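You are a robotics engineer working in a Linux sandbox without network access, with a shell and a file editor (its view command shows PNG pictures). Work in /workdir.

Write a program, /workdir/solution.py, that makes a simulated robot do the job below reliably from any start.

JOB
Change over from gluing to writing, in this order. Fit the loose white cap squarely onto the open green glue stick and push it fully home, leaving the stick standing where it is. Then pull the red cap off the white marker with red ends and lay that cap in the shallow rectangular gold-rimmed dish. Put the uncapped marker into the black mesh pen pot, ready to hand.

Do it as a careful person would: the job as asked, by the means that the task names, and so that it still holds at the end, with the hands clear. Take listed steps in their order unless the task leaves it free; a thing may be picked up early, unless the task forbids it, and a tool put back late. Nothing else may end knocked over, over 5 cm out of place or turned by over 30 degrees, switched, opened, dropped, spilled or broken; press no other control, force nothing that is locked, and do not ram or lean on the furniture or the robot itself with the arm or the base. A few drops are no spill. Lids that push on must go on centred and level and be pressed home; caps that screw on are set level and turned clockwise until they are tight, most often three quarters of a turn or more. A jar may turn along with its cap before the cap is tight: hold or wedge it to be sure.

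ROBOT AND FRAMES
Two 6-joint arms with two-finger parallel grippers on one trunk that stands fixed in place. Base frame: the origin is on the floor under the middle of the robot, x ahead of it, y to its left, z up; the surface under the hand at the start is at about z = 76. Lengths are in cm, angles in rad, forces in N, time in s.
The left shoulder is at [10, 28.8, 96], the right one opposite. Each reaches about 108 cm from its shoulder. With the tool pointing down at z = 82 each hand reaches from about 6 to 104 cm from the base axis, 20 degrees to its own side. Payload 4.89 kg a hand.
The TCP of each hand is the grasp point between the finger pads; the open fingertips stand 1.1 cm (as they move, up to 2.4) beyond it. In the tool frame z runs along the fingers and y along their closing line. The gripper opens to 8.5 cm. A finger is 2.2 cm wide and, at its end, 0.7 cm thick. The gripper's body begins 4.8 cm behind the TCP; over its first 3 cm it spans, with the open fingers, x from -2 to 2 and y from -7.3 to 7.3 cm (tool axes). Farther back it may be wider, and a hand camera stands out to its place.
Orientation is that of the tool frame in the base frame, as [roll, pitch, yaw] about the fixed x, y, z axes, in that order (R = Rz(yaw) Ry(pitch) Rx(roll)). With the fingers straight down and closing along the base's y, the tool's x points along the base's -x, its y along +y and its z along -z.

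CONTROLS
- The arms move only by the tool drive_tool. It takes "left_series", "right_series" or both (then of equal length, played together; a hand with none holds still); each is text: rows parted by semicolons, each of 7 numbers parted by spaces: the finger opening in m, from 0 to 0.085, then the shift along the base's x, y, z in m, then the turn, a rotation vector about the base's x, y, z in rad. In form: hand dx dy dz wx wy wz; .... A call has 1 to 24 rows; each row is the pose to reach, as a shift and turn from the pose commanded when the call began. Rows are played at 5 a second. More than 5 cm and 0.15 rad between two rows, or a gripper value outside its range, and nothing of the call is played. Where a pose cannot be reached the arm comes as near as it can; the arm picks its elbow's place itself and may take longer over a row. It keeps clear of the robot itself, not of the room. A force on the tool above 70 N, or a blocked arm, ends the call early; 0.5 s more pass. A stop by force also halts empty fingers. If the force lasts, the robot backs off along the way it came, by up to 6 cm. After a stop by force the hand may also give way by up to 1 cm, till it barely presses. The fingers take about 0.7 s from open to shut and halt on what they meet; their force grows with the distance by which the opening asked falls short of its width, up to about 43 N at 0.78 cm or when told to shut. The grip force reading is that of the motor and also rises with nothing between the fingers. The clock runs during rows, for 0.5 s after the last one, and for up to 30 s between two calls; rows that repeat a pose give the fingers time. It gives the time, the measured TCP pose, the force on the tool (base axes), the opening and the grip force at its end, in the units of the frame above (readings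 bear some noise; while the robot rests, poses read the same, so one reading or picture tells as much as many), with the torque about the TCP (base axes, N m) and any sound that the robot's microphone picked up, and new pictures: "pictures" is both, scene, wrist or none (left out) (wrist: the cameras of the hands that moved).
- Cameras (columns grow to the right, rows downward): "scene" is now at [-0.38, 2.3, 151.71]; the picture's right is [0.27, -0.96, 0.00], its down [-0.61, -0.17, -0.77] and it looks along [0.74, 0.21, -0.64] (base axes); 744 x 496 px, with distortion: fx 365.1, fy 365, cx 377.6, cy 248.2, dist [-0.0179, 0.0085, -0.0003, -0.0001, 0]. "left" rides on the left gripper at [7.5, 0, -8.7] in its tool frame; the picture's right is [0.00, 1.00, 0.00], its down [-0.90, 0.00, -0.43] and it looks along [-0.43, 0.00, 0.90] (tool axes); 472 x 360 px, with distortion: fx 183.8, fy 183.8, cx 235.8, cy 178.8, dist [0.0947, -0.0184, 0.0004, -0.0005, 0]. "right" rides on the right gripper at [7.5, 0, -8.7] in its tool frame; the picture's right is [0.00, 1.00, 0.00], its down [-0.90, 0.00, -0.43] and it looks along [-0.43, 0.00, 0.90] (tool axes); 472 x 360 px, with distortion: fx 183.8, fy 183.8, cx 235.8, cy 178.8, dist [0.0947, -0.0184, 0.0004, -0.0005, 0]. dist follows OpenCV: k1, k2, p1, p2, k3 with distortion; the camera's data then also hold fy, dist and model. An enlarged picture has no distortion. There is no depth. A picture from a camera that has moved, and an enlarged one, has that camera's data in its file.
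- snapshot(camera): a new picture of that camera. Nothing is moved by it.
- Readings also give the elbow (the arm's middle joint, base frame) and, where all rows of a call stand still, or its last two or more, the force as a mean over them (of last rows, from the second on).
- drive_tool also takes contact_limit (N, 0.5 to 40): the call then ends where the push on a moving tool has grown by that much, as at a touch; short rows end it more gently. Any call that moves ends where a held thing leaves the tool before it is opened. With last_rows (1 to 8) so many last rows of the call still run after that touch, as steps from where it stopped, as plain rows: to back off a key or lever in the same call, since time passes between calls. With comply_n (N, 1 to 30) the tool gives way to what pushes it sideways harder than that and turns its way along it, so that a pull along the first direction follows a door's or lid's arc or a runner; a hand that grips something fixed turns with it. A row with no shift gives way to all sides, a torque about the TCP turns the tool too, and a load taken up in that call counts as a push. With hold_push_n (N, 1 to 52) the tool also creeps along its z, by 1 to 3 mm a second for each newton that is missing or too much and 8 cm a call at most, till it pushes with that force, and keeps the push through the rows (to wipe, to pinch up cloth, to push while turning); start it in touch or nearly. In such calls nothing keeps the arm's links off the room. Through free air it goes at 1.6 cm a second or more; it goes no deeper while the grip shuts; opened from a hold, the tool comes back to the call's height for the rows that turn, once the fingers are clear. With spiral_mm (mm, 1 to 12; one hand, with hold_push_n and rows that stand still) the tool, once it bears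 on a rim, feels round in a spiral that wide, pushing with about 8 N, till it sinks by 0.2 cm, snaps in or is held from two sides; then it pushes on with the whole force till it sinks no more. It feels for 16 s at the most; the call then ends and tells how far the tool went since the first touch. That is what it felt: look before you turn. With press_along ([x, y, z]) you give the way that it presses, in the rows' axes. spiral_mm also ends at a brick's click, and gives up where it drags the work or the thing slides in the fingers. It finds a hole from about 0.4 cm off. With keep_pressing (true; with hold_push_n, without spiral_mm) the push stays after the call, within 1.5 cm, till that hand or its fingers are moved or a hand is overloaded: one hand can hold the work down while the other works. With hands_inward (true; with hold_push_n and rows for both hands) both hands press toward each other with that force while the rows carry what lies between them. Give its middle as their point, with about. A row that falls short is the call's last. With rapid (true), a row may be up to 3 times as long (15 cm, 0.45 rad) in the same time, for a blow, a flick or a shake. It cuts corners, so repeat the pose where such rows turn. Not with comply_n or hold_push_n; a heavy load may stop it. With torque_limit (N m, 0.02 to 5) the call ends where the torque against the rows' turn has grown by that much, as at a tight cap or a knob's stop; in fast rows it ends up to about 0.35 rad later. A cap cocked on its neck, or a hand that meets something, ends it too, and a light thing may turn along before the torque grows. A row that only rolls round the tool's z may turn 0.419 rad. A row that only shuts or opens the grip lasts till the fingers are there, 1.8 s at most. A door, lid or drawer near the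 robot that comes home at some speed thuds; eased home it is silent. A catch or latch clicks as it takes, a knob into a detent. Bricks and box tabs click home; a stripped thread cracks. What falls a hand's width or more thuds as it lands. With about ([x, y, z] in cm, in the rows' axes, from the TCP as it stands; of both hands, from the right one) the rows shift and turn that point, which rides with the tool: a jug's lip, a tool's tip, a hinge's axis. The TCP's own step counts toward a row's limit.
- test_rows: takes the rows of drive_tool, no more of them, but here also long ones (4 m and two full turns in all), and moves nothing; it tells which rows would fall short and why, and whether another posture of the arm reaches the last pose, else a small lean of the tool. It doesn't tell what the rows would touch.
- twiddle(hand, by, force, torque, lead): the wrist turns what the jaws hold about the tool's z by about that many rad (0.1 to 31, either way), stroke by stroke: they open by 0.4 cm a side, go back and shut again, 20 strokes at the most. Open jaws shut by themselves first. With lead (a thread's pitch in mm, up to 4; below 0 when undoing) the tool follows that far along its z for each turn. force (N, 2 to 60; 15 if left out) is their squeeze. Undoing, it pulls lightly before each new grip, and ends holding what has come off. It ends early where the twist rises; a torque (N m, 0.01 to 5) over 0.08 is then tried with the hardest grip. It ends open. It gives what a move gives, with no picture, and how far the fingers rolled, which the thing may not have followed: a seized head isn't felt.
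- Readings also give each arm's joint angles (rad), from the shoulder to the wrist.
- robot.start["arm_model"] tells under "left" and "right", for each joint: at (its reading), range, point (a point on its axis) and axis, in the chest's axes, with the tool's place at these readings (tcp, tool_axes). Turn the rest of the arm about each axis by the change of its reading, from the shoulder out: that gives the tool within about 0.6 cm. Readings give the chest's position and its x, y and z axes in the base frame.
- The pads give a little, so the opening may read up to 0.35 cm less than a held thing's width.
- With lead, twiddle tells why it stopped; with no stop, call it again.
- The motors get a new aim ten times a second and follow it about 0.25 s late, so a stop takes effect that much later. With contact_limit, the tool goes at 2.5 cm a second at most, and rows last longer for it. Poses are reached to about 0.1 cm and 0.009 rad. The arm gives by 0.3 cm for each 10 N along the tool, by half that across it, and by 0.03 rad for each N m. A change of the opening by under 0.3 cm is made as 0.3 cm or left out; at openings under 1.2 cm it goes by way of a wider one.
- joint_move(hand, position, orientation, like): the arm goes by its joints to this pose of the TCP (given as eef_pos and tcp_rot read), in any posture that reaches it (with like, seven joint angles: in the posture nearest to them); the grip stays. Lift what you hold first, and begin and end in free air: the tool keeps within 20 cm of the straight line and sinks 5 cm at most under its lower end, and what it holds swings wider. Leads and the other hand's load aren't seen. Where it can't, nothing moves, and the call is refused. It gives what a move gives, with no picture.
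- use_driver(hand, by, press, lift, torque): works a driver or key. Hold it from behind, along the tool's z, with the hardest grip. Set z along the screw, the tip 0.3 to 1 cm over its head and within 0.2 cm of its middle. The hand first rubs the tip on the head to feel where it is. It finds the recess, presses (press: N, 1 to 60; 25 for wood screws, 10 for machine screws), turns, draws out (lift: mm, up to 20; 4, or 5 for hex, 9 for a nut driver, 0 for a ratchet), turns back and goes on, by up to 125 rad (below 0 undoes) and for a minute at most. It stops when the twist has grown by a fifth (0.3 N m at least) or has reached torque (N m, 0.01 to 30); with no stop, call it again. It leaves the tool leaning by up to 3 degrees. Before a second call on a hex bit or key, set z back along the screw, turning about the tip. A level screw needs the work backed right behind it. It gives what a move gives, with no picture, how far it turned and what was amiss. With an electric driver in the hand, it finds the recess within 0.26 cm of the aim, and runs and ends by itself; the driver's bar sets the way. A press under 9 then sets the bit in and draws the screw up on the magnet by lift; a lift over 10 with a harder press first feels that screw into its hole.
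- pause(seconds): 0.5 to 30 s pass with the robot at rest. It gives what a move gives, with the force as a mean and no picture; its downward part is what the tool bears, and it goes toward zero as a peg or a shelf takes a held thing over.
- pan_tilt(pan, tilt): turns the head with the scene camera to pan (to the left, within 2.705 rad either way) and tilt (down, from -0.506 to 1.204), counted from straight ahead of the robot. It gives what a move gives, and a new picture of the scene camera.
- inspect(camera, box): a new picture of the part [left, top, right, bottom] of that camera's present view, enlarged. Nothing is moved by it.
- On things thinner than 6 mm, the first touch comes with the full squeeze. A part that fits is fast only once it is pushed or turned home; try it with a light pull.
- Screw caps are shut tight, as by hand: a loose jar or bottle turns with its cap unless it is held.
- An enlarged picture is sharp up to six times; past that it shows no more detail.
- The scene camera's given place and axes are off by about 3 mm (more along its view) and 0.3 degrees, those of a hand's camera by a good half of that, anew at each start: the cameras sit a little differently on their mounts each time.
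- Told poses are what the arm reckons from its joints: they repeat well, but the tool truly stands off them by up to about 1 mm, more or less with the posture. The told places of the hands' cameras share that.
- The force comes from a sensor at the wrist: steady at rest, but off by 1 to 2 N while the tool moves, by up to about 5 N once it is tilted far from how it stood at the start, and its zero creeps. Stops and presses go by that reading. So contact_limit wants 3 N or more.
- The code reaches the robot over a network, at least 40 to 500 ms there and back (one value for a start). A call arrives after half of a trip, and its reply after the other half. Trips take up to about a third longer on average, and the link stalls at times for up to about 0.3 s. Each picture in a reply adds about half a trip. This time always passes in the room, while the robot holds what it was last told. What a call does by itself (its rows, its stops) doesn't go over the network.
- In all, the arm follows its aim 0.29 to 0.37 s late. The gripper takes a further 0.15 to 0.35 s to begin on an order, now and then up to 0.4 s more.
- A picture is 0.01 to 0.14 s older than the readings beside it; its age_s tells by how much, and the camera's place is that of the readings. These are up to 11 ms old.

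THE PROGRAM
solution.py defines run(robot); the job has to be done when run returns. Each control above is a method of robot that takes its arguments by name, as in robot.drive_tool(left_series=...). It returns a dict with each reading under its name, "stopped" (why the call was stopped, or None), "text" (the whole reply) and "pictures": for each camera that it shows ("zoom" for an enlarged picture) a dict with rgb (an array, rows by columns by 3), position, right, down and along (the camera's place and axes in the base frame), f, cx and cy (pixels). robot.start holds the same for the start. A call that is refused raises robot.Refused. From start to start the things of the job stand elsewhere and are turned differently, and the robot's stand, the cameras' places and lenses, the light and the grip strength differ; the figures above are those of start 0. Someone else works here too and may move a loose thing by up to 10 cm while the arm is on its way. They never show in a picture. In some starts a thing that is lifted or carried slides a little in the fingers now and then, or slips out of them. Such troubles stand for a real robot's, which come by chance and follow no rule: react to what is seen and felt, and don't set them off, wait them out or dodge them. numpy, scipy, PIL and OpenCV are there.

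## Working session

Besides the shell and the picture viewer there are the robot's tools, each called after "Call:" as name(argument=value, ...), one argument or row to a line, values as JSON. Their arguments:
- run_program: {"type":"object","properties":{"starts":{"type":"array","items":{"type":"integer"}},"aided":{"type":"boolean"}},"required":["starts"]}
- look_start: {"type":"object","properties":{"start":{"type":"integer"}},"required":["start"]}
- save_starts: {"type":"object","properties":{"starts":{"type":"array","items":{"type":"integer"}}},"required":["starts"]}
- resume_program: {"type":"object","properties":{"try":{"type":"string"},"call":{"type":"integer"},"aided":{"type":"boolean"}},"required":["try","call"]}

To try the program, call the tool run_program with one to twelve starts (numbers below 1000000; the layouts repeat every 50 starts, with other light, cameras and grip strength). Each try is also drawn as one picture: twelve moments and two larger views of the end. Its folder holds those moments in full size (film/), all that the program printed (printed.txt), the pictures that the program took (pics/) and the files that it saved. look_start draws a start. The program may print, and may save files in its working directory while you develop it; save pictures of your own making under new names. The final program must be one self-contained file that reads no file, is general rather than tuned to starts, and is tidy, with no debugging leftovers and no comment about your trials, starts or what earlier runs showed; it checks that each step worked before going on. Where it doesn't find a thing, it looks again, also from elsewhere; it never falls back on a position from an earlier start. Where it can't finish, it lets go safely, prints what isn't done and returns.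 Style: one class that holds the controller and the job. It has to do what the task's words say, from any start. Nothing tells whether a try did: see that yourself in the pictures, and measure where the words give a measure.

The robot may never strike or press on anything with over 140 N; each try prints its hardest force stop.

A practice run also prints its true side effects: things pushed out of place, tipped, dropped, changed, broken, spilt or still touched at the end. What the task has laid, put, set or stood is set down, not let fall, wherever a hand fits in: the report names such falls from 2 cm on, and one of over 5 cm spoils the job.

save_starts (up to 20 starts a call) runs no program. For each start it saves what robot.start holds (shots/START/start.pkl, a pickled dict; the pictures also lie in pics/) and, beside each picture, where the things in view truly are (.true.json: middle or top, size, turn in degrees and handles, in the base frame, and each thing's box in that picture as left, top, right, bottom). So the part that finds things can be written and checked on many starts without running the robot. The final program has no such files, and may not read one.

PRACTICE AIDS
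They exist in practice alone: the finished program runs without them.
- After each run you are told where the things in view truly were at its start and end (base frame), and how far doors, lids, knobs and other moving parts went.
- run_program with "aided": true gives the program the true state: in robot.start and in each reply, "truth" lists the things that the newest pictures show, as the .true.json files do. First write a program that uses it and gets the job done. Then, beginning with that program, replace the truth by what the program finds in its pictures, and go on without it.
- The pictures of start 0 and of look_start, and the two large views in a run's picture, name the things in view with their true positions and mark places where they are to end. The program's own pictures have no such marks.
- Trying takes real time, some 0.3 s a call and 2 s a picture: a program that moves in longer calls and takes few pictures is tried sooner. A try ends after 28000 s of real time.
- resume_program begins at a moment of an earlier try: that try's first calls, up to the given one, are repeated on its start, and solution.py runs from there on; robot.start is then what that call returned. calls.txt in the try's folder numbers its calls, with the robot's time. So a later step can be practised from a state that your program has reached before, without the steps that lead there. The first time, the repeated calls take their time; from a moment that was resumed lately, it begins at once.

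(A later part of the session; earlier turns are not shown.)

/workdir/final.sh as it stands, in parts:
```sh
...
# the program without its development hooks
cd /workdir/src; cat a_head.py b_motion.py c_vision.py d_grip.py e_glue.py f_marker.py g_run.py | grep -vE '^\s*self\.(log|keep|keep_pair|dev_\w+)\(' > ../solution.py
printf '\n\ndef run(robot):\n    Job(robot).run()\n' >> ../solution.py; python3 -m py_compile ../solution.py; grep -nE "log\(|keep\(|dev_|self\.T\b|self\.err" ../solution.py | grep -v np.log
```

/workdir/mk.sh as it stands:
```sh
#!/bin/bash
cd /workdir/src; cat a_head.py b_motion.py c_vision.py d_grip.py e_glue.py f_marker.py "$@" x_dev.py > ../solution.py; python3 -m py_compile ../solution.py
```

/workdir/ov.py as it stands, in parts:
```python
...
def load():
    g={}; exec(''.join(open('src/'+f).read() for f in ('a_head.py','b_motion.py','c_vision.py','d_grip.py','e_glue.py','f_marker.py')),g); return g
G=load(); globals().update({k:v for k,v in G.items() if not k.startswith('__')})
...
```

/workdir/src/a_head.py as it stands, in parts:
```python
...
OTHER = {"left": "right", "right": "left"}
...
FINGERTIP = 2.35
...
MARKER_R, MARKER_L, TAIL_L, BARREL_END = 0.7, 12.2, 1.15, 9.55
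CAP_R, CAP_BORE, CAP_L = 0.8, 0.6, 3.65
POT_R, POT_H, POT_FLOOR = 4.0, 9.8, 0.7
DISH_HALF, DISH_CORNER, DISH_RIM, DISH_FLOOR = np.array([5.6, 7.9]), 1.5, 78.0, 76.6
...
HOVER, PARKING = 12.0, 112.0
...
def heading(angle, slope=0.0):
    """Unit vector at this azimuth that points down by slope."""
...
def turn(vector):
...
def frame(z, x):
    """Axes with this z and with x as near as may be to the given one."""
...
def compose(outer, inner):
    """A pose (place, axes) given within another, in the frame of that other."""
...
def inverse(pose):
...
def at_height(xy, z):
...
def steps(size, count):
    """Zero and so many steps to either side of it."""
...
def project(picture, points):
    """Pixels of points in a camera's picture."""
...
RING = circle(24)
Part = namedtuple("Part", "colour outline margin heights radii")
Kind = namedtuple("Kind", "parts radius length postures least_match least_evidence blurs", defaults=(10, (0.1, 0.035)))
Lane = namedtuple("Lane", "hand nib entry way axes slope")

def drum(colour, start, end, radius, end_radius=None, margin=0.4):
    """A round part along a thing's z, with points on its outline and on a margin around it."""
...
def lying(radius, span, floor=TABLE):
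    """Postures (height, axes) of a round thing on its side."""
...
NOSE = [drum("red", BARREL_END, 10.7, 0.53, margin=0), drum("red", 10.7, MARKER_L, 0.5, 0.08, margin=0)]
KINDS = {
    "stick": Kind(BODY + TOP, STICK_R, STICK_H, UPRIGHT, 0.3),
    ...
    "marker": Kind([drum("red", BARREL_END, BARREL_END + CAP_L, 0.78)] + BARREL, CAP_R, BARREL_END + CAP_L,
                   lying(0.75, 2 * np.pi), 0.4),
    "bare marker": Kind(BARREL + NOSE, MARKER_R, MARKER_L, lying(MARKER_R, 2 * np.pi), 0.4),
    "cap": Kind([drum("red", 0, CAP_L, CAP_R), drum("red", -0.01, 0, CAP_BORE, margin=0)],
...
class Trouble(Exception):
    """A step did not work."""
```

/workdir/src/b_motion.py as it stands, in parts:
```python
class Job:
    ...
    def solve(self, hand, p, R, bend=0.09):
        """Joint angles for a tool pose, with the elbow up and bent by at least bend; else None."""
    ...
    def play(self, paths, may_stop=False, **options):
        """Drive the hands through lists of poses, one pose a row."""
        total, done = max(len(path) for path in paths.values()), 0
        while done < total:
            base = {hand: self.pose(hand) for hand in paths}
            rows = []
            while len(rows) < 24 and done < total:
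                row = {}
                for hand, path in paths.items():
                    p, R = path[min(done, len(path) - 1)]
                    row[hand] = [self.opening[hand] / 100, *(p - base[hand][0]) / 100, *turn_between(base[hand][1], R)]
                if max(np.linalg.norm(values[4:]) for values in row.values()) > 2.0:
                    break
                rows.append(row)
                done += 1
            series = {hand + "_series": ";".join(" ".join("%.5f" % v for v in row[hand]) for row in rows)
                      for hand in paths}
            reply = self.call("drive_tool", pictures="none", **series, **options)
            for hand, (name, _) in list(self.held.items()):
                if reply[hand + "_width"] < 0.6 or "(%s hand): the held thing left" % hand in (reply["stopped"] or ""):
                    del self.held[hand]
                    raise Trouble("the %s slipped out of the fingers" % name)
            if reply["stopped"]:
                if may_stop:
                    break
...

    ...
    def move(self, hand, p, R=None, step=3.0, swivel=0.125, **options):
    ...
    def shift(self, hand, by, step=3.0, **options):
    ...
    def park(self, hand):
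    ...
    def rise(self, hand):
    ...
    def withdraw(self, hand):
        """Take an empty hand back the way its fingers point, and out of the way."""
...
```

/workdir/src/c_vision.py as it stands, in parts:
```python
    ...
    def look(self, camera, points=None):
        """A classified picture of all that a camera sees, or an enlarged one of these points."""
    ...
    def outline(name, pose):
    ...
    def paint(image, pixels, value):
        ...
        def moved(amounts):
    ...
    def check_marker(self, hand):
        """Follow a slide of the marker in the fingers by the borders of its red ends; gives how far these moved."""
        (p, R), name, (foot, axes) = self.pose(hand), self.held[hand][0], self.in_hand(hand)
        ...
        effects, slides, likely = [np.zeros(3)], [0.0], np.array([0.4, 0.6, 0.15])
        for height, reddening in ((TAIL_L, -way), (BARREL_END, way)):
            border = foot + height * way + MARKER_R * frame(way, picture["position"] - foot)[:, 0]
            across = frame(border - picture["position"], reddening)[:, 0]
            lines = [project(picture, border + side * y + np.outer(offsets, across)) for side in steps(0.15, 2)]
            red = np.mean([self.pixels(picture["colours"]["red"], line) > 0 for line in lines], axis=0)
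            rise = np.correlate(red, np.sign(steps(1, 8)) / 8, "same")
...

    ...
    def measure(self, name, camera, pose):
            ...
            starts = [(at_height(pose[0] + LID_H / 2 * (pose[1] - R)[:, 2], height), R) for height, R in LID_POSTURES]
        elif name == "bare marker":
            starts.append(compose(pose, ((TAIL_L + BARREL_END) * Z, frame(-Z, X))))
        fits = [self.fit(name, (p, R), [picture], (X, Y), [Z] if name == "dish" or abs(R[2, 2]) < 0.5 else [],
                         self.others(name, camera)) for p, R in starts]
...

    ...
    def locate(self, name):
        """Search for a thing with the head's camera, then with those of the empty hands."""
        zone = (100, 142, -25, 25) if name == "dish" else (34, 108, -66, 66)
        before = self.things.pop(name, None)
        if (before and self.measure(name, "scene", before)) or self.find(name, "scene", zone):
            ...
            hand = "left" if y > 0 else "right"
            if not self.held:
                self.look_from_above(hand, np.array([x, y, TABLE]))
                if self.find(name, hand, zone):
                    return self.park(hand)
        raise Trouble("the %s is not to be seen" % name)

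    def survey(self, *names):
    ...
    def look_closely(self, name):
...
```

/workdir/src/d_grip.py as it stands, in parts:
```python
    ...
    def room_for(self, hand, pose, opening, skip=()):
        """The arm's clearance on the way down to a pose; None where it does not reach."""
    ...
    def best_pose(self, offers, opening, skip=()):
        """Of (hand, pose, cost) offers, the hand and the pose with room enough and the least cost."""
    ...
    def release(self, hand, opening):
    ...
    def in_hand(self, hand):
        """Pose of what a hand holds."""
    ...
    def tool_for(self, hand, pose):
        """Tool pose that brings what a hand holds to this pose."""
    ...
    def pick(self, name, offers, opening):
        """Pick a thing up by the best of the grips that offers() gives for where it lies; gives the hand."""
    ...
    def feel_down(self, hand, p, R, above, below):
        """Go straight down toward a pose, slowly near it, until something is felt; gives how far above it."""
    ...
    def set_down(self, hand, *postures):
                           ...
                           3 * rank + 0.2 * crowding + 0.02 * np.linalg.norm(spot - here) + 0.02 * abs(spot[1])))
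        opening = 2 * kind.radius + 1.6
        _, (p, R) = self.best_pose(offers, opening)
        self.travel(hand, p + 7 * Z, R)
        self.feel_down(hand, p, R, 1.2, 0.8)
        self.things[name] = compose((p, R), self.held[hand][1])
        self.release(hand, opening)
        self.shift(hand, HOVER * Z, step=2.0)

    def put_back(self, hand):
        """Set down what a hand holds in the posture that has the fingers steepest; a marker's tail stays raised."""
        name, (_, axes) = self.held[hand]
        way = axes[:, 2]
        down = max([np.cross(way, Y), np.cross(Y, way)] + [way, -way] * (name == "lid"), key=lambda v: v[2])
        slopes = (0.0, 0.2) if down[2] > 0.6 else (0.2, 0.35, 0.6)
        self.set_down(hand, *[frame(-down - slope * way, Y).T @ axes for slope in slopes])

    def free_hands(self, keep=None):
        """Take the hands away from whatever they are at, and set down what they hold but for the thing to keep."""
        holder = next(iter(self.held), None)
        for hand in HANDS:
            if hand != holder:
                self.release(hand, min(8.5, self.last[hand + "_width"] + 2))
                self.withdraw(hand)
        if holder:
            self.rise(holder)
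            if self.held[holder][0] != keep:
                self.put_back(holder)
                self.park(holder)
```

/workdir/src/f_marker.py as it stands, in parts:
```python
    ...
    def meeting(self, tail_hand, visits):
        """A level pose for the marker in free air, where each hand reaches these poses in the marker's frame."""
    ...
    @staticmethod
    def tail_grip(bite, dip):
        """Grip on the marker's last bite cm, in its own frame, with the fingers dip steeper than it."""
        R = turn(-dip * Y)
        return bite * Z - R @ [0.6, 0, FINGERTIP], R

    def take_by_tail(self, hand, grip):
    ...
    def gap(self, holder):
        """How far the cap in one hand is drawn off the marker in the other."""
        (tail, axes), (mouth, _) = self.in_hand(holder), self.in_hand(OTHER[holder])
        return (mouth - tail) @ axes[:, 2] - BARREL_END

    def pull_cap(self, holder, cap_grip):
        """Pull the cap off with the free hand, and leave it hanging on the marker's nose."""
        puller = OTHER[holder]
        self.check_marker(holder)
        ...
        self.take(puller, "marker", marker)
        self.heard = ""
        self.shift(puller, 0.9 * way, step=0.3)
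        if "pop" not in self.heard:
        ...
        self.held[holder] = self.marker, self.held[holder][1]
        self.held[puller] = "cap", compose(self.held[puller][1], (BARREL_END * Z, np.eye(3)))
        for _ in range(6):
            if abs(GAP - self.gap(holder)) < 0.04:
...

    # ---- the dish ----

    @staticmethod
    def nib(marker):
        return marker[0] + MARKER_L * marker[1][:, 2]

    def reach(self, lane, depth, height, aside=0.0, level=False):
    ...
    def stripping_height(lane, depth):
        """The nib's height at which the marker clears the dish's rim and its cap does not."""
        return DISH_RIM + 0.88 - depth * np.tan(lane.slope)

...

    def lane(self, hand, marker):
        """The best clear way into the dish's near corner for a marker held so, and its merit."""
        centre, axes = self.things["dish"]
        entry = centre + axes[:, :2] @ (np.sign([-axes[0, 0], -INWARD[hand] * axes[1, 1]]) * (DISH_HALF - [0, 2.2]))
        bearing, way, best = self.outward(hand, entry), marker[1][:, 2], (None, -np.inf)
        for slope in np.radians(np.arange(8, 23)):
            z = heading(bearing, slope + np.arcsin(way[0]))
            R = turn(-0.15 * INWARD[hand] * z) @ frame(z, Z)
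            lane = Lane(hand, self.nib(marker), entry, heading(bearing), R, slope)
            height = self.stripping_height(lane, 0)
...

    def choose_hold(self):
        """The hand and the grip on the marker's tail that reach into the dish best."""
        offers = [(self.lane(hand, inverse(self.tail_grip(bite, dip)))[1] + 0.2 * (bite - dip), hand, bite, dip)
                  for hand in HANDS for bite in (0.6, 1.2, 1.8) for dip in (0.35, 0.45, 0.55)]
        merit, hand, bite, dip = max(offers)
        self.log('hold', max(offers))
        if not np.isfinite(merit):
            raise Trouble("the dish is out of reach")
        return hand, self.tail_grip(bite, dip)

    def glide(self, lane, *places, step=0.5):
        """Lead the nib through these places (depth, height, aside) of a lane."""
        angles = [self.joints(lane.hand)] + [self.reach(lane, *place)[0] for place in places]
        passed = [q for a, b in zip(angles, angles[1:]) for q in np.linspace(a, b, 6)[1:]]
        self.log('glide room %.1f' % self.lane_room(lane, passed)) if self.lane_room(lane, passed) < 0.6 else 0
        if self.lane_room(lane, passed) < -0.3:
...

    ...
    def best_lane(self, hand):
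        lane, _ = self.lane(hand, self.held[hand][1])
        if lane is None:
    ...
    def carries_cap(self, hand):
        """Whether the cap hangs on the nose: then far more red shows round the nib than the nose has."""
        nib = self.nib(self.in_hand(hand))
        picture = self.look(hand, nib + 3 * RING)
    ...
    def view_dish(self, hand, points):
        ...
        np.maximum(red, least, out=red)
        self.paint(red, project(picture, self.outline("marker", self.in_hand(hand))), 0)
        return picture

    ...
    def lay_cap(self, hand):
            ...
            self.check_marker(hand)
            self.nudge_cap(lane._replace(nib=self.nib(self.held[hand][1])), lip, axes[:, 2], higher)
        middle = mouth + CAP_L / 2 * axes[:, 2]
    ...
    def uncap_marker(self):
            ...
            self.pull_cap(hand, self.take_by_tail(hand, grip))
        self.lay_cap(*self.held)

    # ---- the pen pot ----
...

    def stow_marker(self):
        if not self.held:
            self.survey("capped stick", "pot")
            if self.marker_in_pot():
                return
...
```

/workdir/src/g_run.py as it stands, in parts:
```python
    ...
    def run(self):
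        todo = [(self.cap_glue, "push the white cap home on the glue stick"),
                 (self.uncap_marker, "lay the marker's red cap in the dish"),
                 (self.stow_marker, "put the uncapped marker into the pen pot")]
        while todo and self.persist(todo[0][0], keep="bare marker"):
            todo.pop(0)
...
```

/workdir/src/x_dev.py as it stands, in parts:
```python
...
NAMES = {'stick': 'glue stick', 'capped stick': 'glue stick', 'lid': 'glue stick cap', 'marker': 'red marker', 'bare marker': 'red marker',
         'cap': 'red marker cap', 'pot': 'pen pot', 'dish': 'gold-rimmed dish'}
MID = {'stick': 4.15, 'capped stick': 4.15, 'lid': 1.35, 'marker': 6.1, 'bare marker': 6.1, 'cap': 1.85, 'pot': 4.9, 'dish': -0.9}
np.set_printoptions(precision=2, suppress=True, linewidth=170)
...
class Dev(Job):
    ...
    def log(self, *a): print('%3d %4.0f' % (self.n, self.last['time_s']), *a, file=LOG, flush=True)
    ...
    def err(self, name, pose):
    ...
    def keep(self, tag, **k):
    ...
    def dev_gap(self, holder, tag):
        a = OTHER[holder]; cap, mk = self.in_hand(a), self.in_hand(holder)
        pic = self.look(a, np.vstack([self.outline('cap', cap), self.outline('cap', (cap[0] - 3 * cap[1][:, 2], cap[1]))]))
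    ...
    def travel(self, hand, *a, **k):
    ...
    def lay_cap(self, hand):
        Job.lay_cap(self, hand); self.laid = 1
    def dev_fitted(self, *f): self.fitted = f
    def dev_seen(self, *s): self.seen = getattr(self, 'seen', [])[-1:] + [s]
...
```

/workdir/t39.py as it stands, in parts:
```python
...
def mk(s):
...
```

View /workdir/v/m.png

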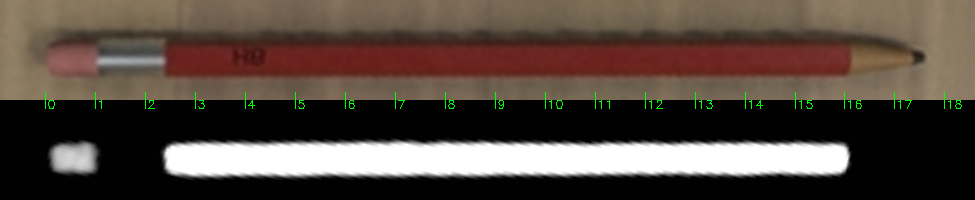

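```bash
cd /workdir && cat > ed.py <<'E'
def sub(f,a,b,n=1):
    s=open('/workdir/src/'+f).read(); assert s.count(a)==n,(f,a,s.count(a)); open('/workdir/src/'+f,'w').write(s.replace(a,b))
E
python3 - <<'E'
from ed import sub
sub('a_head.py','''POT_R, POT_H''','''PENCIL_R, PENCIL_L, SHAFT = 0.37, 17.2, (2.35, 16.05)
POT_R, POT_H''')
sub('a_head.py','''Kind = namedtuple("Kind", "parts radius length postures least_match least_evidence blurs", defaults=(10, (0.1, 0.035)))
Lane = namedtuple("Lane", "hand nib entry way axes slope")''','''Kind = namedtuple("Kind", "parts radius length postures least_match least_evidence blurs borders",
                  defaults=(10, (0.1, 0.035), ()))
Lane = namedtuple("Lane", "hand nib radius entry way axes slope")''')
sub('a_head.py','''KINDS = {''','''PENCIL = [drum("red", *SHAFT, PENCIL_R), drum("pale", 1.0, SHAFT[0], PENCIL_R, margin=0)]
RED_ENDS = (TAIL_L, -1), (BARREL_END, 1)  # where along a rod red borders on pale, and on which side the red is
KINDS = {''')
sub('a_head.py','''lying(0.75, 2 * np.pi), 0.4),''','''lying(0.75, 2 * np.pi), 0.4, borders=RED_ENDS),''')
sub('a_head.py','''lying(MARKER_R, 2 * np.pi), 0.4),''','''lying(MARKER_R, 2 * np.pi), 0.4, borders=RED_ENDS),
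    "pencil": Kind(PENCIL, PENCIL_R, PENCIL_L, lying(PENCIL_R, 2 * np.pi), 0.5, 55, borders=list(zip(SHAFT, (1, -1)))),
    "capped pencil": Kind(PENCIL, PENCIL_R, PENCIL_L, [], 0.5),''')
sub('a_head.py','''        self.heard = ""
''','''        self.pencil_place = None  # where the pencil belongs, once it is needed
        self.heard = ""
''')
sub('b_motion.py','''                if reply[hand + "_width"] < 0.6 or "(%s hand): the held thing left" % hand in (reply["stopped"] or ""):
''','''                left = "(%s hand): the held thing left" % hand in (reply["stopped"] or "")
                if left or reply[hand + "_width"] < 0.8 * KINDS[name].radius:
''')
sub('c_vision.py','''        """Follow a slide of the marker in the fingers by the borders of its red ends; gives how far these moved."""''',
'''        """Follow a slide of the marker or pencil in the fingers by the borders of its red; gives how far these moved."""''')
sub('c_vision.py','''        for height, reddening in ((TAIL_L, -way), (BARREL_END, way)):
            border = foot + height * way + MARKER_R * frame(way, picture["position"] - foot)[:, 0]
            across = frame(border - picture["position"], reddening)[:, 0]
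            lines = [project(picture, border + side * y + np.outer(offsets, across)) for side in steps(0.15, 2)]
''','''        radius = min(KINDS[name].radius, MARKER_R)
        for height, reddening in KINDS[name].borders:
            border = foot + height * way + radius * frame(way, picture["position"] - foot)[:, 0]
            across = frame(border - picture["position"], reddening * way)[:, 0]
            lines = [project(picture, border + side * y + np.outer(offsets, across)) for side in steps(radius / 4.7, 2)]
''')
sub('c_vision.py','''        elif name == "bare marker":
            starts.append(compose(pose, ((TAIL_L + BARREL_END) * Z, frame(-Z, X))))
''','''        elif name in ("bare marker", "pencil"):
            starts.append(compose(pose, (sum(height for height, _ in KINDS[name].borders) * Z, frame(-Z, X))))
''')
sub('c_vision.py','''        zone = (100, 142, -25, 25) if name == "dish" else (34, 108, -66, 66)
''','''        zone = (100, 142, -25, 25) if name == "dish" else (34, 116, -66, 66)
''')
sub('d_grip.py','''        opening = 2 * kind.radius + 1.6
        _, (p, R) = self.best_pose(offers, opening)
        self.travel(hand, p + 7 * Z, R)
        self.feel_down(hand, p, R, 1.2, 0.8)
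        self.things[name] = compose((p, R), self.held[hand][1])
        self.release(hand, opening)
        self.shift(hand, HOVER * Z, step=2.0)
''','''        self.place(hand, *self.best_pose(offers, 2 * kind.radius + 1.6)[1])

    def place(self, hand, p, R):
        """Lower what a hand holds to the table, which it meets at this pose of the tool, and let go."""
        name, hold = self.held[hand]
        self.travel(hand, p + 7 * Z, R)
        self.feel_down(hand, p, R, 1.2, 0.8)
        self.things[name] = compose((p, R), hold)
        self.release(hand, 2 * KINDS[name].radius + 1.6)
        self.shift(hand, HOVER * Z, step=2.0)
''')
sub('d_grip.py','''        name, (_, axes) = self.held[hand]
        way''','''        name, (_, axes) = self.held[hand]
        if "pencil" in name:
            return self.place(hand, *self.tool_for(hand, self.pencil_place))
        way''')
sub('d_grip.py','''    def free_hands(self, keep=None):
        """Take the hands away from whatever they are at, and set down what they hold but for the thing to keep."""
        holder = next(iter(self.held), None)
        for hand in HANDS:
            if hand != holder:
                self.release(hand, min(8.5, self.last[hand + "_width"] + 2))
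                self.withdraw(hand)
        if holder:
            self.rise(holder)
            if self.held[holder][0] != keep:
                self.put_back(holder)
                self.park(holder)
''','''    def holder(self, name):
        return next((hand for hand in self.held if self.held[hand][0] == name), None)

    def free_hands(self, keep=()):
        """Take the hands away from whatever they are at, and set down what they hold but for the things to keep."""
        holders = list(self.held)[:2 if self.holder("cap") else 1]
        for hand in HANDS:
            if hand not in holders:
                self.release(hand, min(8.5, self.last[hand + "_width"] + 2))
                self.withdraw(hand)
        for hand in holders:
            self.rise(hand)
            if self.held[hand][0] not in keep:
                self.put_back(hand)
                self.park(hand)

''')
sub('f_marker.py','''    def tail_grip(bite, dip):
        """Grip on the marker's last bite cm, in its own frame, with the fingers dip steeper than it."""
        R = turn(-dip * Y)
        return bite * Z - R @ [0.6, 0, FINGERTIP], R
''','''    def tail_grip(bite, dip, edge=0.6):
        """Grip on a rod's last bite cm, in its own frame, with the fingers dip steeper and the rod at this x."""
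        R = turn(-dip * Y)
        return bite * Z - R @ [edge, 0, FINGERTIP], R
''')
sub('f_marker.py','''        """How far the cap in one hand is drawn off the marker in the other."""
        (tail, axes), (mouth, _) = self.in_hand(holder), self.in_hand(OTHER[holder])
        return (mouth - tail) @ axes[:, 2] - BARREL_END

    def pull_cap(self, holder, cap_grip):
        """Pull the cap off with the free hand, and leave it hanging on the marker's nose."""
''','''        """How far the other hand has drawn the cap off the marker in this one."""
        tail, axes = self.in_hand(holder)
        return (self.in_hand(OTHER[holder])[0] - tail) @ axes[:, 2]

    def pull_cap(self, holder, cap_grip):
        """Pull the cap off with the free hand; that keeps it for the pencil, or leaves it hanging on the nose."""
''')
sub('f_marker.py','''        self.held[puller] = "cap", compose(self.held[puller][1], (BARREL_END * Z, np.eye(3)))
        for''','''        if self.pencil_place:
            self.held[puller] = "cap", compose(self.held[puller][1], (BARREL_END * Z, np.eye(3)))
            self.shift(puller, 6 * way, step=1.0)
            return self.park(puller)
        for''')
sub('f_marker.py','''    # ---- the dish ----

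    @staticmethod
    def nib(marker):
        return marker[0] + MARKER_L * marker[1][:, 2]
''','''    # ---- the pencil ----

    def pencil_grips(self):
        """Grips with the fingers' lower corners on the lying pencil's tail, best those that reach the dish best."""
        for hand, dip, roll in itertools.product(HANDS, (0.55, 0.65, 0.75, 0.85), (0.0, 0.07, -0.07)):
            grip = compose((np.zeros(3), turn(roll * Z)), self.tail_grip(1.0, dip, -0.78))
            pose = compose(self.things["pencil"], grip)
            if self.solve(hand, *pose, 0.25) is not None:
                merit = self.lane(hand, "pencil", inverse(grip))[1]
                if np.isfinite(merit):
                    yield hand, pose, 3 * abs(roll) - merit

    def thread_cap(self, giver):
        """Let the other hand change from the marker to the pencil, and slip the cap onto that one's point."""
        hand = OTHER[giver]
        if self.holder(self.marker):
            self.put_back(hand)
        if not self.holder("pencil"):
            self.survey("capped stick", "pot", "dish", "pencil")
            self.pick("pencil", lambda: (offer for offer in self.pencil_grips() if offer[0] == hand), 2.4)
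        before, on = (compose(((PENCIL_L + ahead) * Z, np.eye(3)), inverse(self.held[giver][1])) for ahead in (3, -2.2))
        self.check_marker(hand)
        pencil = self.meeting(hand, {hand: [inverse(self.held[hand][1])], giver: [before, on]})
        self.travel(hand, *self.tool_for(hand, pencil))
        self.check_marker(hand)
        self.travel(giver, *compose(self.in_hand(hand), before))
        self.dev_thread(hand)
        self.move(giver, *compose(self.in_hand(hand), on), step=0.4, contact_limit=5)
        self.dev_thread(hand)
        self.held[hand] = "capped pencil", self.held[hand][1]
        self.release(giver, 3.6)
        self.withdraw(giver)

    # ---- the dish ----

    @staticmethod
    def nib(name, pose):
        return pose[0] + KINDS[name].length * pose[1][:, 2]
''')
sub('f_marker.py','''        """The nib's height at which the marker clears the dish's rim and its cap does not."""
        return DISH_RIM + 0.88 - depth''','''        """The nib's height at which the rod clears the dish's rim and the cap does not."""
        return DISH_RIM + lane.radius + 0.18 - depth''')
sub('f_marker.py','''    def lane(self, hand, marker):
        """The best clear way into the dish's near corner for a marker held so, and its merit."""''','''    def lane(self, hand, name, hold):
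        """The best clear way into the dish's near corner for a rod held so, and its merit."""''')
sub('f_marker.py','''marker[1][:, 2], (None, -np.inf)
        for slope in np.radians(np.arange(8, 23)):''','''hold[1][:, 2], (None, -np.inf)
        for slope in np.radians(np.arange(2 if "pencil" in name else 8, 23)):''')
sub('f_marker.py','''Lane(hand, self.nib(marker), entry,''','''Lane(hand, self.nib(name, hold), KINDS[name].radius, entry,''')
sub('f_marker.py','''        """The hand and the grip on the marker's tail that reach into the dish best."""
        offers = [(self.lane(hand, inverse(self.tail_grip(bite, dip)))[1] + 0.2 * (bite - dip), hand, bite, dip)
                  for hand in HANDS for bite in (0.6, 1.2, 1.8) for dip in (0.35, 0.45, 0.55)]
        merit, hand, bite, dip = max(offers)
        self.log('hold', max(offers))
        if not np.isfinite(merit):
            raise Trouble("the dish is out of reach")
        return hand, self.tail_grip(bite, dip)
''','''        """The hand and the grip on the marker's tail that reach into the dish best; if none does, find the pencil."""
        offers = [(self.lane(hand, "bare marker", inverse(self.tail_grip(bite, dip)))[1] + 0.2 * (bite - dip),
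                   hand, bite, dip) for hand in HANDS for bite in (0.6, 1.2, 1.8) for dip in (0.35, 0.45, 0.55)]
        merit, hand, bite, dip = max(offers)
        self.log('hold', max(offers))
        if np.isfinite(merit):
            self.pencil_place = None
            return hand, self.tail_grip(bite, dip)
        self.locate("pencil")
        self.look_closely("pencil")
        self.pencil_place = self.things["pencil"]
        return self.best_pose(self.pencil_grips(), 2.4, ["pencil"])[0], self.tail_grip(1.8, 0.55)
''')
sub('f_marker.py','''self.lane(hand, self.held[hand][1])''','''self.lane(hand, *self.held[hand])''')
sub('f_marker.py','''nib = self.nib(self.in_hand(hand))''','''nib = self.nib(self.held[hand][0], self.in_hand(hand))''')
sub('f_marker.py','''        self.paint(red, project(picture, self.outline("marker", self.in_hand(hand))), 0)
''','''        (tail, axes), rod = self.in_hand(hand), drum("red", 0, KINDS[self.held[hand][0]].length + 1, 0.75)
        self.paint(red, project(picture, tail + rod.outline @ axes.T), 0)
''')
sub('f_marker.py','''nib=self.nib(self.held[hand][1])''','''nib=self.nib(*self.held[hand])''')
sub('f_marker.py','''        if not self.held:
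            if self.marker != "marker":
                raise Trouble("the marker and its cap have fallen apart")
            self.survey("capped stick", "pot", "dish", "marker")''','''        if self.marker == "marker":
            self.survey("capped stick", "pot", "dish", "marker")''')
sub('f_marker.py','''        self.lay_cap(*self.held)
''','''        if self.holder("cap"):
            self.thread_cap(self.holder("cap"))
        hand = self.holder("capped pencil" if self.pencil_place else self.marker)
        if not hand:
            raise Trouble("the red cap has fallen")
        self.lay_cap(hand)
''')
sub('f_marker.py','''    def stow_marker(self):
        if not self.held:''','''    def stow_marker(self):
        if self.holder("capped pencil"):
            self.put_back(*self.held)
        if not self.held:''')
sub('g_run.py','keep=None','keep=()')
sub('g_run.py','keep="bare marker"','keep=("bare marker", "cap", "pencil", "capped pencil")')
sub('g_run.py','''                 (self.uncap''','''                (self.uncap''')
sub('g_run.py','''                 (self.stow''','''                (self.stow''')
sub('x_dev.py',"'pot': 'pen pot', ","'pot': 'pen pot', 'pencil': 'pencil', 'capped pencil': 'pencil', ")
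sub('x_dev.py',"'pot': 4.9, ","'pot': 4.9, 'pencil': 8.6, 'capped pencil': 8.6, ")
sub('x_dev.py',"cap, mk = self.in_hand(a), self.in_hand(holder)","cap, mk = compose(self.in_hand(a), (BARREL_END * Z, np.eye(3))), self.in_hand(holder)")
sub('x_dev.py',"    def dev_fitted","""    def dev_thread(self, hand):
        cap, pen = self.in_hand(OTHER[hand]), self.in_hand(hand)
        self.look(hand, self.nib('pencil', pen) + 5 * RING); self.keep('thread', items=[('cap', cap), ('pencil', pen)])
        self.log('thread', 'cap', self.err('cap', cap), 'pencil', self.err('pencil', pen), self.last[hand + '_wrist_force'], self.last[OTHER[hand] + '_wrist_force'])
    def dev_fitted""")
s=open('ov.py').read().replace("'pot': 'pen pot', ","'pot': 'pen pot', 'pencil': 'pencil', 'capped pencil': 'pencil', ").replace("'pot': 4.9, ","'pot': 4.9, 'pencil': 8.6, 'capped pencil': 8.6, "); open('ov.py','w').write(s)
E
./mk.sh g_run.py; cat > t43.py <<'E'
from t39 import *
for s in (11,26,33,14,21,1,6,13,17,19):
    j,T=mk(s); d=T['gold-rimmed dish']; yaw=np.radians((d['yaw']+45)%90-45); far=np.array([130.4,*d['centre'][1:2],DISH_RIM])
    j.things={'dish':(far,turn(yaw*Z)),'pot':(at_height(T['pen pot']['centre'],76),np.eye(3)),'capped stick':(at_height(T['glue stick']['centre'],76),np.eye(3))}
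    y=-19 if s in(11,26) else d['centre'][1]-19.7
    j.things['pencil']=np.array([99.4,y+0.3,76.37]),frame(heading(-0.035),Z)
    t=time.time(); O=list(j.pencil_grips()); t=time.time()-t
    print(s,far[:2],j.things['pot'][0][:2],'%.1fs'%t,[(h[0],round(float(np.arcsin(-p[1][2,2])),2),round(float(c),2),None if (r:=j.room_for(h,p,2.4,['pencil'])) is None else round(float(r),1)) for h,p,c in O])
E
python3 t43.py
```

```text
Traceback (most recent call last):
  File "<stdin>", line 2, in <module>
  File "/workdir/ed.py", line 2, in sub
    s=open('/workdir/src/'+f).read(); assert s.count(a)==n,(f,a,s.count(a)); open('/workdir/src/'+f,'w').write(s.replace(a,b))
                                             ^^^^^^^^^^^^^
AssertionError: ('a_head.py', 'POT_R, POT_H', 2)
Traceback (most recent call last):
  File "/workdir/t43.py", line 7, in <module>
    t=time.time(); O=list(j.pencil_grips()); t=time.time()-t
                          ^^^^^^^^^^^^^^
AttributeError: 'Job' object has no attribute 'pencil_grips'
```

```bash
d=$(ls -td /tmp/bash_jobs.$UID/* | sed -n 2p); ls -la $d; grep -l "def thread_cap" /tmp/bash_jobs.$UID/*/* 2>/dev/null | head
```

```text
total 368
drwxr-xr-x  10 agent agent  4096 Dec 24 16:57 .
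drwxr-xr-x  22 root  root   4096 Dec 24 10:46 ..
drwxr-xr-x   2 agent agent  4096 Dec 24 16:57 __pycache__
-rw-r--r--   1 agent agent   447 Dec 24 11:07 e1.py
-rw-r--r--   1 agent agent  1703 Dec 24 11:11 e2.py
-rw-r--r--   1 agent agent  1602 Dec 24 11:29 e3.py
-rw-r--r--   1 agent agent   757 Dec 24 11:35 e4.py
-rw-r--r--   1 agent agent  1373 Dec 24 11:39 e5.py
-rw-r--r--   1 agent agent   147 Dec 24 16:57 ed.py
-rwxr-xr-x   1 agent agent   414 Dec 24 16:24 final.sh
-rwxr-xr-x   1 agent agent   154 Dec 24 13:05 lg.sh
-rw-r--r--   1 agent agent  6482 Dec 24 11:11 lib0.py
-rwxr-xr-x   1 agent agent   168 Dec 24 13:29 mk.sh
-rw-r--r--   1 agent agent   645 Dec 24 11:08 mont.py
-rw-r--r--   1 agent agent   113 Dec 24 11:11 off.py
drwxr-xr-x   8 agent agent  4096 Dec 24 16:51 old
-rw-r--r--   1 agent agent  3266 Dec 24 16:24 ov.py
drwxr-xr-x   2 agent agent  4096 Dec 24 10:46 pics
-rwxr-xr-x   1 agent agent   392 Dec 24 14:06 rs.sh
drwxr-xr-x 102 agent agent  4096 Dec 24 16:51 runs
drwxr-xr-x  42 agent agent  4096 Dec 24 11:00 shots
-rwxr-xr-x   1 agent agent    88 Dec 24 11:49 show.sh
-rwxr-xr-x   1 agent agent  1763 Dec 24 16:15 sm.sh
-rw-r--r--   1 agent agent 78650 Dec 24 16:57 solution.py
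drwxr-xr-x   2 agent agent  4096 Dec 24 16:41 src
drwxr-xr-x   3 agent agent  4096 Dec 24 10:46 start0
-rw-r--r--   1 agent agent   495 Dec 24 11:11 t1.py
-rw-r--r--   1 agent agent   835 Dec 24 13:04 t10.py
-rw-r--r--   1 agent agent   906 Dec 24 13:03 t11.py
-rw-r--r--   1 agent agent  1346 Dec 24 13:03 t12.py
-rw-r--r--   1 agent agent   590 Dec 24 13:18 t13.py
-rw-r--r--   1 agent agent   551 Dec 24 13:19 t14.py
-rw-r--r--   1 agent agent  2631 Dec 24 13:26 t15.py
-rw-r--r--   1 agent agent  1431 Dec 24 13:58 t16.py
-rw-r--r--   1 agent agent  1183 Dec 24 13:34 t17.py
-rw-r--r--   1 agent agent  1319 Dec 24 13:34 t18.py
-rw-r--r--   1 agent agent   814 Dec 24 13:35 t19.py
-rw-r--r--   1 agent agent   798 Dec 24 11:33 t2.py
-rw-r--r--   1 agent agent  1079 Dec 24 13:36 t20.py
-rw-r--r--   1 agent agent  1128 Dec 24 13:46 t21.py
-rw-r--r--   1 agent agent  2260 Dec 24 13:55 t22.py
-rw-r--r--   1 agent agent   749 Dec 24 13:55 t23.py
-rw-r--r--   1 agent agent  1090 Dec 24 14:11 t24.py
-rw-r--r--   1 agent agent  1629 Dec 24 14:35 t25.py
-rw-r--r--   1 agent agent   919 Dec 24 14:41 t26.py
-rw-r--r--   1 agent agent   971 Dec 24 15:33 t27.py
-rw-r--r--   1 agent agent  1111 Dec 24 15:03 t28.py
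-rw-r--r--   1 agent agent   898 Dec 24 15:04 t29.py
-rw-r--r--   1 agent agent  1082 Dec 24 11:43 t3.py
-rw-r--r--   1 agent agent   846 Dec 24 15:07 t30.py
-rw-r--r--   1 agent agent   446 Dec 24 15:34 t31.py
-rw-r--r--   1 agent agent   354 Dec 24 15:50 t32.py
-rw-r--r--   1 agent agent   744 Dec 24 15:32 t33.py
-rw-r--r--   1 agent agent   332 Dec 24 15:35 t34.py
-rw-r--r--   1 agent agent  1230 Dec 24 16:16 t35.py
-rw-r--r--   1 agent agent  1115 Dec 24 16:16 t36.py
-rw-r--r--   1 agent agent  1618 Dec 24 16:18 t37.py
-rw-r--r--   1 agent agent  1319 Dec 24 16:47 t38.py
-rw-r--r--   1 agent agent  1331 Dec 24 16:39 t39.py
-rw-r--r--   1 agent agent   439 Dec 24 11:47 t4.py
-rw-r--r--   1 agent agent   927 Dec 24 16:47 t40.py
-rw-r--r--   1 agent agent   669 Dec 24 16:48 t41.py
-rw-r--r--   1 agent agent   684 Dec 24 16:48 t42.py
-rw-r--r--   1 agent agent   743 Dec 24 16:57 t43.py
-rw-r--r--   1 agent agent  1012 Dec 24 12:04 t5.py
-rw-r--r--   1 agent agent  2193 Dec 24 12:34 t6.py
-rw-r--r--   1 agent agent  1191 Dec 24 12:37 t7.py
-rw-r--r--   1 agent agent   652 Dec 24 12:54 t8.py
-rw-r--r--   1 agent agent  2688 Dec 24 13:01 t9.py
-rw-r--r--   1 agent agent   700 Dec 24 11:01 tab.py
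-rw-r--r--   1 agent agent   270 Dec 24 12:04 tru.py
drwxr-xr-x   2 agent agent  4096 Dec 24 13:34 v
```

```bash
cd /workdir && cat > ed.py <<'E'
def sub(f,a,b,n=1):
    s=open('/workdir/src/'+f).read()
    if s.count(a)!=n: print('MISMATCH',f,s.count(a),repr(a[:70])); return
    open('/workdir/src/'+f,'w').write(s.replace(a,b))
E
cat > p1.py <<'E'
from ed import sub
sub('a_head.py','''POT_R, POT_H, POT_FLOOR''','''PENCIL_R, PENCIL_L, SHAFT = 0.37, 17.2, (2.35, 16.05)
POT_R, POT_H, POT_FLOOR''')
sub('a_head.py','''least_evidence blurs", defaults=(10, (0.1, 0.035)))
Lane = namedtuple("Lane", "hand nib entry''','''least_evidence blurs borders",
                  defaults=(10, (0.1, 0.035), ()))
Lane = namedtuple("Lane", "hand nib radius entry''')
sub('a_head.py','''KINDS = {''','''PENCIL = [drum("red", *SHAFT, PENCIL_R), drum("pale", 1.0, SHAFT[0], PENCIL_R, margin=0)]
RED_ENDS = (TAIL_L, -1), (BARREL_END, 1)  # where along a rod its red has a border, and on which side the red is
KINDS = {''')
sub('a_head.py','''lying(0.75, 2 * np.pi), 0.4),''','''lying(0.75, 2 * np.pi), 0.4, borders=RED_ENDS),''')
sub('a_head.py','''lying(MARKER_R, 2 * np.pi), 0.4),''','''lying(MARKER_R, 2 * np.pi), 0.4, borders=RED_ENDS),
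    "pencil": Kind(PENCIL, PENCIL_R, PENCIL_L, lying(PENCIL_R, 2 * np.pi), 0.5, 55, borders=list(zip(SHAFT, (1, -1)))),
    "capped pencil": Kind(PENCIL, PENCIL_R, PENCIL_L, [], 0.5),''')
sub('a_head.py','''        self.heard = ""
''','''        self.pencil_place = None  # where the pencil belongs, once it is needed
        self.heard = ""
''')
sub('b_motion.py','''                if reply[hand + "_width"] < 0.6 or "(%s hand): the held thing left" % hand in (reply["stopped"] or ""):
''','''                gone = "(%s hand): the held thing left" % hand in (reply["stopped"] or "")
                if gone or reply[hand + "_width"] < 0.8 * KINDS[name].radius:
''')
sub('c_vision.py','''of the marker in the fingers by the borders of its red ends;''','''of a marker or pencil in the fingers by the borders of its red;''')
sub('c_vision.py','''        for height, reddening in ((TAIL_L, -way), (BARREL_END, way)):
            border = foot + height * way + MARKER_R * frame(way, picture["position"] - foot)[:, 0]
            across = frame(border - picture["position"], reddening)[:, 0]
            lines = [project(picture, border + side * y + np.outer(offsets, across)) for side in steps(0.15, 2)]
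''','''        radius = min(KINDS[name].radius, MARKER_R)
        for height, reddening in KINDS[name].borders:
            border = foot + height * way + radius * frame(way, picture["position"] - foot)[:, 0]
            across = frame(border - picture["position"], reddening * way)[:, 0]
            lines = [project(picture, border + side * y + np.outer(offsets, across)) for side in steps(radius / 4.7, 2)]
''')
sub('c_vision.py','''        elif name == "bare marker":
            starts.append(compose(pose, ((TAIL_L + BARREL_END) * Z, frame(-Z, X))))
''','''        elif name in ("bare marker", "pencil"):
            starts.append(compose(pose, (sum(height for height, _ in KINDS[name].borders) * Z, frame(-Z, X))))
''')
sub('c_vision.py','''else (34, 108, -66, 66)''','''else (34, 116, -66, 66)''')
sub('d_grip.py','''        opening = 2 * kind.radius + 1.6
        _, (p, R) = self.best_pose(offers, opening)
        self.travel(hand, p + 7 * Z, R)
        self.feel_down(hand, p, R, 1.2, 0.8)
        self.things[name] = compose((p, R), self.held[hand][1])
        self.release(hand, opening)
''','''        self.place(hand, *self.best_pose(offers, 2 * kind.radius + 1.6)[1])

    def place(self, hand, p, R):
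        """Lower what a hand holds to the table, which it meets at this pose of the tool, and let go."""
        name, hold = self.held[hand]
        self.travel(hand, p + 7 * Z, R)
        self.feel_down(hand, p, R, 1.2, 0.8)
        self.things[name] = compose((p, R), hold)
        self.release(hand, 2 * KINDS[name].radius + 1.6)
''')
sub('d_grip.py','''        name, (_, axes) = self.held[hand]
        way''','''        name, (_, axes) = self.held[hand]
        if "pencil" in name:
            return self.place(hand, *self.tool_for(hand, self.pencil_place))
        way''')
s=open('src/d_grip.py').read(); s=s[:s.index('    def free_hands')]+'''    def holder(self, name):
        return next((hand for hand in self.held if self.held[hand][0] == name), None)

    def free_hands(self, keep=()):
        """Take the hands away from whatever they are at, and set down what they hold but for the things to keep."""
        holders = list(self.held)[:2 if self.holder("cap") else 1]
        for hand in HANDS:
            if hand not in holders:
                self.release(hand, min(8.5, self.last[hand + "_width"] + 2))
                self.withdraw(hand)
        for hand in holders:
            self.rise(hand)
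            if self.held[hand][0] not in keep:
                self.put_back(hand)
                self.park(hand)

'''; open('src/d_grip.py','w').write(s)
F='f_marker.py'
sub(F,'''    def tail_grip(bite, dip):
        """Grip on the marker's last bite cm, in its own frame, with the fingers dip steeper than it."""
        R = turn(-dip * Y)
        return bite * Z - R @ [0.6,''','''    def tail_grip(bite, dip, edge=0.6):
        """Grip on a rod's last bite cm, in its own frame, with the fingers dip steeper and the rod at this x."""
        R = turn(-dip * Y)
        return bite * Z - R @ [edge,''')
sub(F,'''        """How far the cap in one hand is drawn off the marker in the other."""
        (tail, axes), (mouth, _) = self.in_hand(holder), self.in_hand(OTHER[holder])
        return (mouth - tail) @ axes[:, 2] - BARREL_END
''','''        """How far the other hand has drawn the cap off the marker in this one."""
        tail, axes = self.in_hand(holder)
        return (self.in_hand(OTHER[holder])[0] - tail) @ axes[:, 2]
''')
sub(F,''', and leave it hanging on the marker's nose.''','''; that keeps it for the pencil, or leaves it hanging on the nose.''')
sub(F,'''        self.held[puller] = "cap", compose(self.held[puller][1], (BARREL_END * Z, np.eye(3)))
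        for''','''        if self.pencil_place:
            self.held[puller] = "cap", compose(self.held[puller][1], (BARREL_END * Z, np.eye(3)))
            self.shift(puller, 6 * way, step=1.0)
            return self.park(puller)
        for''')
sub(F,'''    # ---- the dish ----

    @staticmethod
    def nib(marker):
        return marker[0] + MARKER_L * marker[1][:, 2]
''','''    # ---- the pencil ----

    def pencil_grips(self):
        """Grips with the fingers' lower corners on the lying pencil's tail, best those that reach the dish best."""
        for hand, dip, roll in itertools.product(HANDS, (0.55, 0.65, 0.75, 0.85), (0.0, 0.07, -0.07)):
            grip = compose((np.zeros(3), turn(roll * Z)), self.tail_grip(1.0, dip, -0.78))
            pose = compose(self.things["pencil"], grip)
            if self.solve(hand, *pose, 0.25) is not None:
                merit = self.lane(hand, "pencil", inverse(grip))[1]
                if np.isfinite(merit):
                    yield hand, pose, 3 * abs(roll) - merit

    def thread_cap(self, giver):
        """Let the other hand change from the marker to the pencil, and slip the cap onto that one's point."""
        hand = OTHER[giver]
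        if self.holder(self.marker):
            self.put_back(hand)
        if not self.holder("pencil"):
            self.survey("capped stick", "pot", "dish", "pencil")
            self.pick("pencil", lambda: (offer for offer in self.pencil_grips() if offer[0] == hand), 2.4)
        before, on = (compose(((PENCIL_L + ahead) * Z, np.eye(3)), inverse(self.held[giver][1])) for ahead in (3, -2.2))
        self.check_marker(hand)
        pencil = self.meeting(hand, {hand: [inverse(self.held[hand][1])], giver: [before, on]})
        self.travel(hand, *self.tool_for(hand, pencil))
        self.check_marker(hand)
        self.travel(giver, *compose(self.in_hand(hand), before))
        self.dev_thread(hand)
        self.move(giver, *compose(self.in_hand(hand), on), step=0.4, contact_limit=5)
        self.dev_thread(hand)
        self.held[hand] = "capped pencil", self.held[hand][1]
        self.release(giver, 3.6)
        self.withdraw(giver)

    # ---- the dish ----

    @staticmethod
    def nib(name, pose):
        return pose[0] + KINDS[name].length * pose[1][:, 2]
''')
sub(F,'''the marker clears the dish's rim and its cap does not."""
        return DISH_RIM + 0.88 - depth''','''the rod clears the dish's rim and the cap does not."""
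        return DISH_RIM + lane.radius + 0.18 - depth''')
sub(F,'''def lane(self, hand, marker):
        """The best clear way into the dish's near corner for a marker''','''def lane(self, hand, name, hold):
        """The best clear way into the dish's near corner for a rod''')
sub(F,'''marker[1][:, 2], (None, -np.inf)
        for slope in np.radians(np.arange(8, 23)):''','''hold[1][:, 2], (None, -np.inf)
        for slope in np.radians(np.arange(2 if "pencil" in name else 8, 23)):''')
sub(F,'''Lane(hand, self.nib(marker), entry,''','''Lane(hand, self.nib(name, hold), KINDS[name].radius, entry,''')
s=open('src/'+F).read(); s=s[:s.index('    def choose_hold')]+'''    def choose_hold(self):
        """The hand and the grip on the marker's tail that reach into the dish best; if none does, find the pencil."""
        offers = [(self.lane(hand, "bare marker", inverse(self.tail_grip(bite, dip)))[1] + 0.2 * (bite - dip),
                   hand, bite, dip) for hand in HANDS for bite in (0.6, 1.2, 1.8) for dip in (0.35, 0.45, 0.55)]
        merit, hand, bite, dip = max(offers)
        self.log('hold', max(offers))
        if np.isfinite(merit):
            self.pencil_place = None
            return hand, self.tail_grip(bite, dip)
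        self.locate("pencil")
        self.look_closely("pencil")
        self.pencil_place = self.things["pencil"]
        return self.best_pose(self.pencil_grips(), 2.4, ["pencil"])[0], self.tail_grip(1.8, 0.55)

'''+s[s.index('    def glide'):]; open('src/'+F,'w').write(s)
sub(F,'''self.lane(hand, self.held[hand][1])''','''self.lane(hand, *self.held[hand])''')
sub(F,'''nib = self.nib(self.in_hand(hand))''','''nib = self.nib(self.held[hand][0], self.in_hand(hand))''')
sub(F,'''        self.paint(red, project(picture, self.outline("marker", self.in_hand(hand))), 0)
''','''        (tail, axes), rod = self.in_hand(hand), drum("red", 0, KINDS[self.held[hand][0]].length + 1, 0.75)
        self.paint(red, project(picture, tail + rod.outline @ axes.T), 0)
''')
sub(F,'''nib=self.nib(self.held[hand][1])''','''nib=self.nib(*self.held[hand])''')
sub(F,'''        if not self.held:
            if self.marker != "marker":
                raise Trouble("the marker and its cap have fallen apart")
''','''        if self.marker == "marker":
''')
sub(F,'''        self.lay_cap(*self.held)
''','''        if self.holder("cap"):
            self.thread_cap(self.holder("cap"))
        hand = self.holder("capped pencil" if self.pencil_place else self.marker)
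        if not hand:
            raise Trouble("the red cap has fallen")
        self.lay_cap(hand)
''')
sub(F,'''    def stow_marker(self):
''','''    def stow_marker(self):
        if self.holder("capped pencil"):
            self.put_back(*self.held)
''')
sub('g_run.py','keep=None','keep=()')
sub('g_run.py','keep="bare marker"','keep=("bare marker", "cap", "pencil", "capped pencil")')
sub('g_run.py','''                 (self.''','''                (self.''',2)
for f in ('x_dev.py','../ov.py'):
    sub(f,"'pot': 'pen pot', ","'pot': 'pen pot', 'pencil': 'pencil', 'capped pencil': 'pencil', ")
    sub(f,"'pot': 4.9, ","'pot': 4.9, 'pencil': 8.6, 'capped pencil': 8.6, ")
sub('x_dev.py',"cap, mk = self.in_hand(a), self.in_hand(holder)","cap, mk = compose(self.in_hand(a), (BARREL_END * Z, np.eye(3))), self.in_hand(holder)")
sub('x_dev.py',"    def dev_fitted","""    def dev_thread(self, hand):
        cap, pen = self.in_hand(OTHER[hand]), self.in_hand(hand)
        self.look(hand, self.nib('pencil', pen) + 5 * RING); self.keep('thread', items=[('cap', cap), ('pencil', pen)])
        self.log('thread', 'cap', self.err('cap', cap), 'pencil', self.err('pencil', pen), self.last[hand + '_wrist_force'], self.last[OTHER[hand] + '_wrist_force'])
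    def dev_fitted""")
E
python3 p1.py; ./mk.sh g_run.py; python3 t43.py
```

```text
MISMATCH a_head.py 0 '        self.heard = ""\n'
11 [130.4  -4.9] [ 82.4 -26.3] 0.1s [('r', 0.55, -1.18, -0.5), ('r', 0.65, -0.89, -1.2), ('r', 0.75, -0.73, -1.7), ('r', 0.75, -0.52, -1.5)]
26 [130.4   1.9] [ 58.8 -25.2] 0.1s [('r', 0.55, -0.13, -0.3)]
33 [130.4  -4.3] [ 69.3 -32.1] 0.1s [('r', 0.55, -1.36, -4.9), ('r', 0.65, -0.89, -4.2), ('r', 0.75, -0.52, -2.4)]Traceback (most recent call last):
  File "/workdir/t43.py", line 7, in <module>
    t=time.time(); O=list(j.pencil_grips()); t=time.time()-t
                     ~~~~^^^^^^^^^^^^^^^^^^
  File "<string>", line 1111, in pencil_grips
  File "<string>", line 1175, in lane
  File "<string>", line 1152, in reach
Trouble: the dish is out of reach
```

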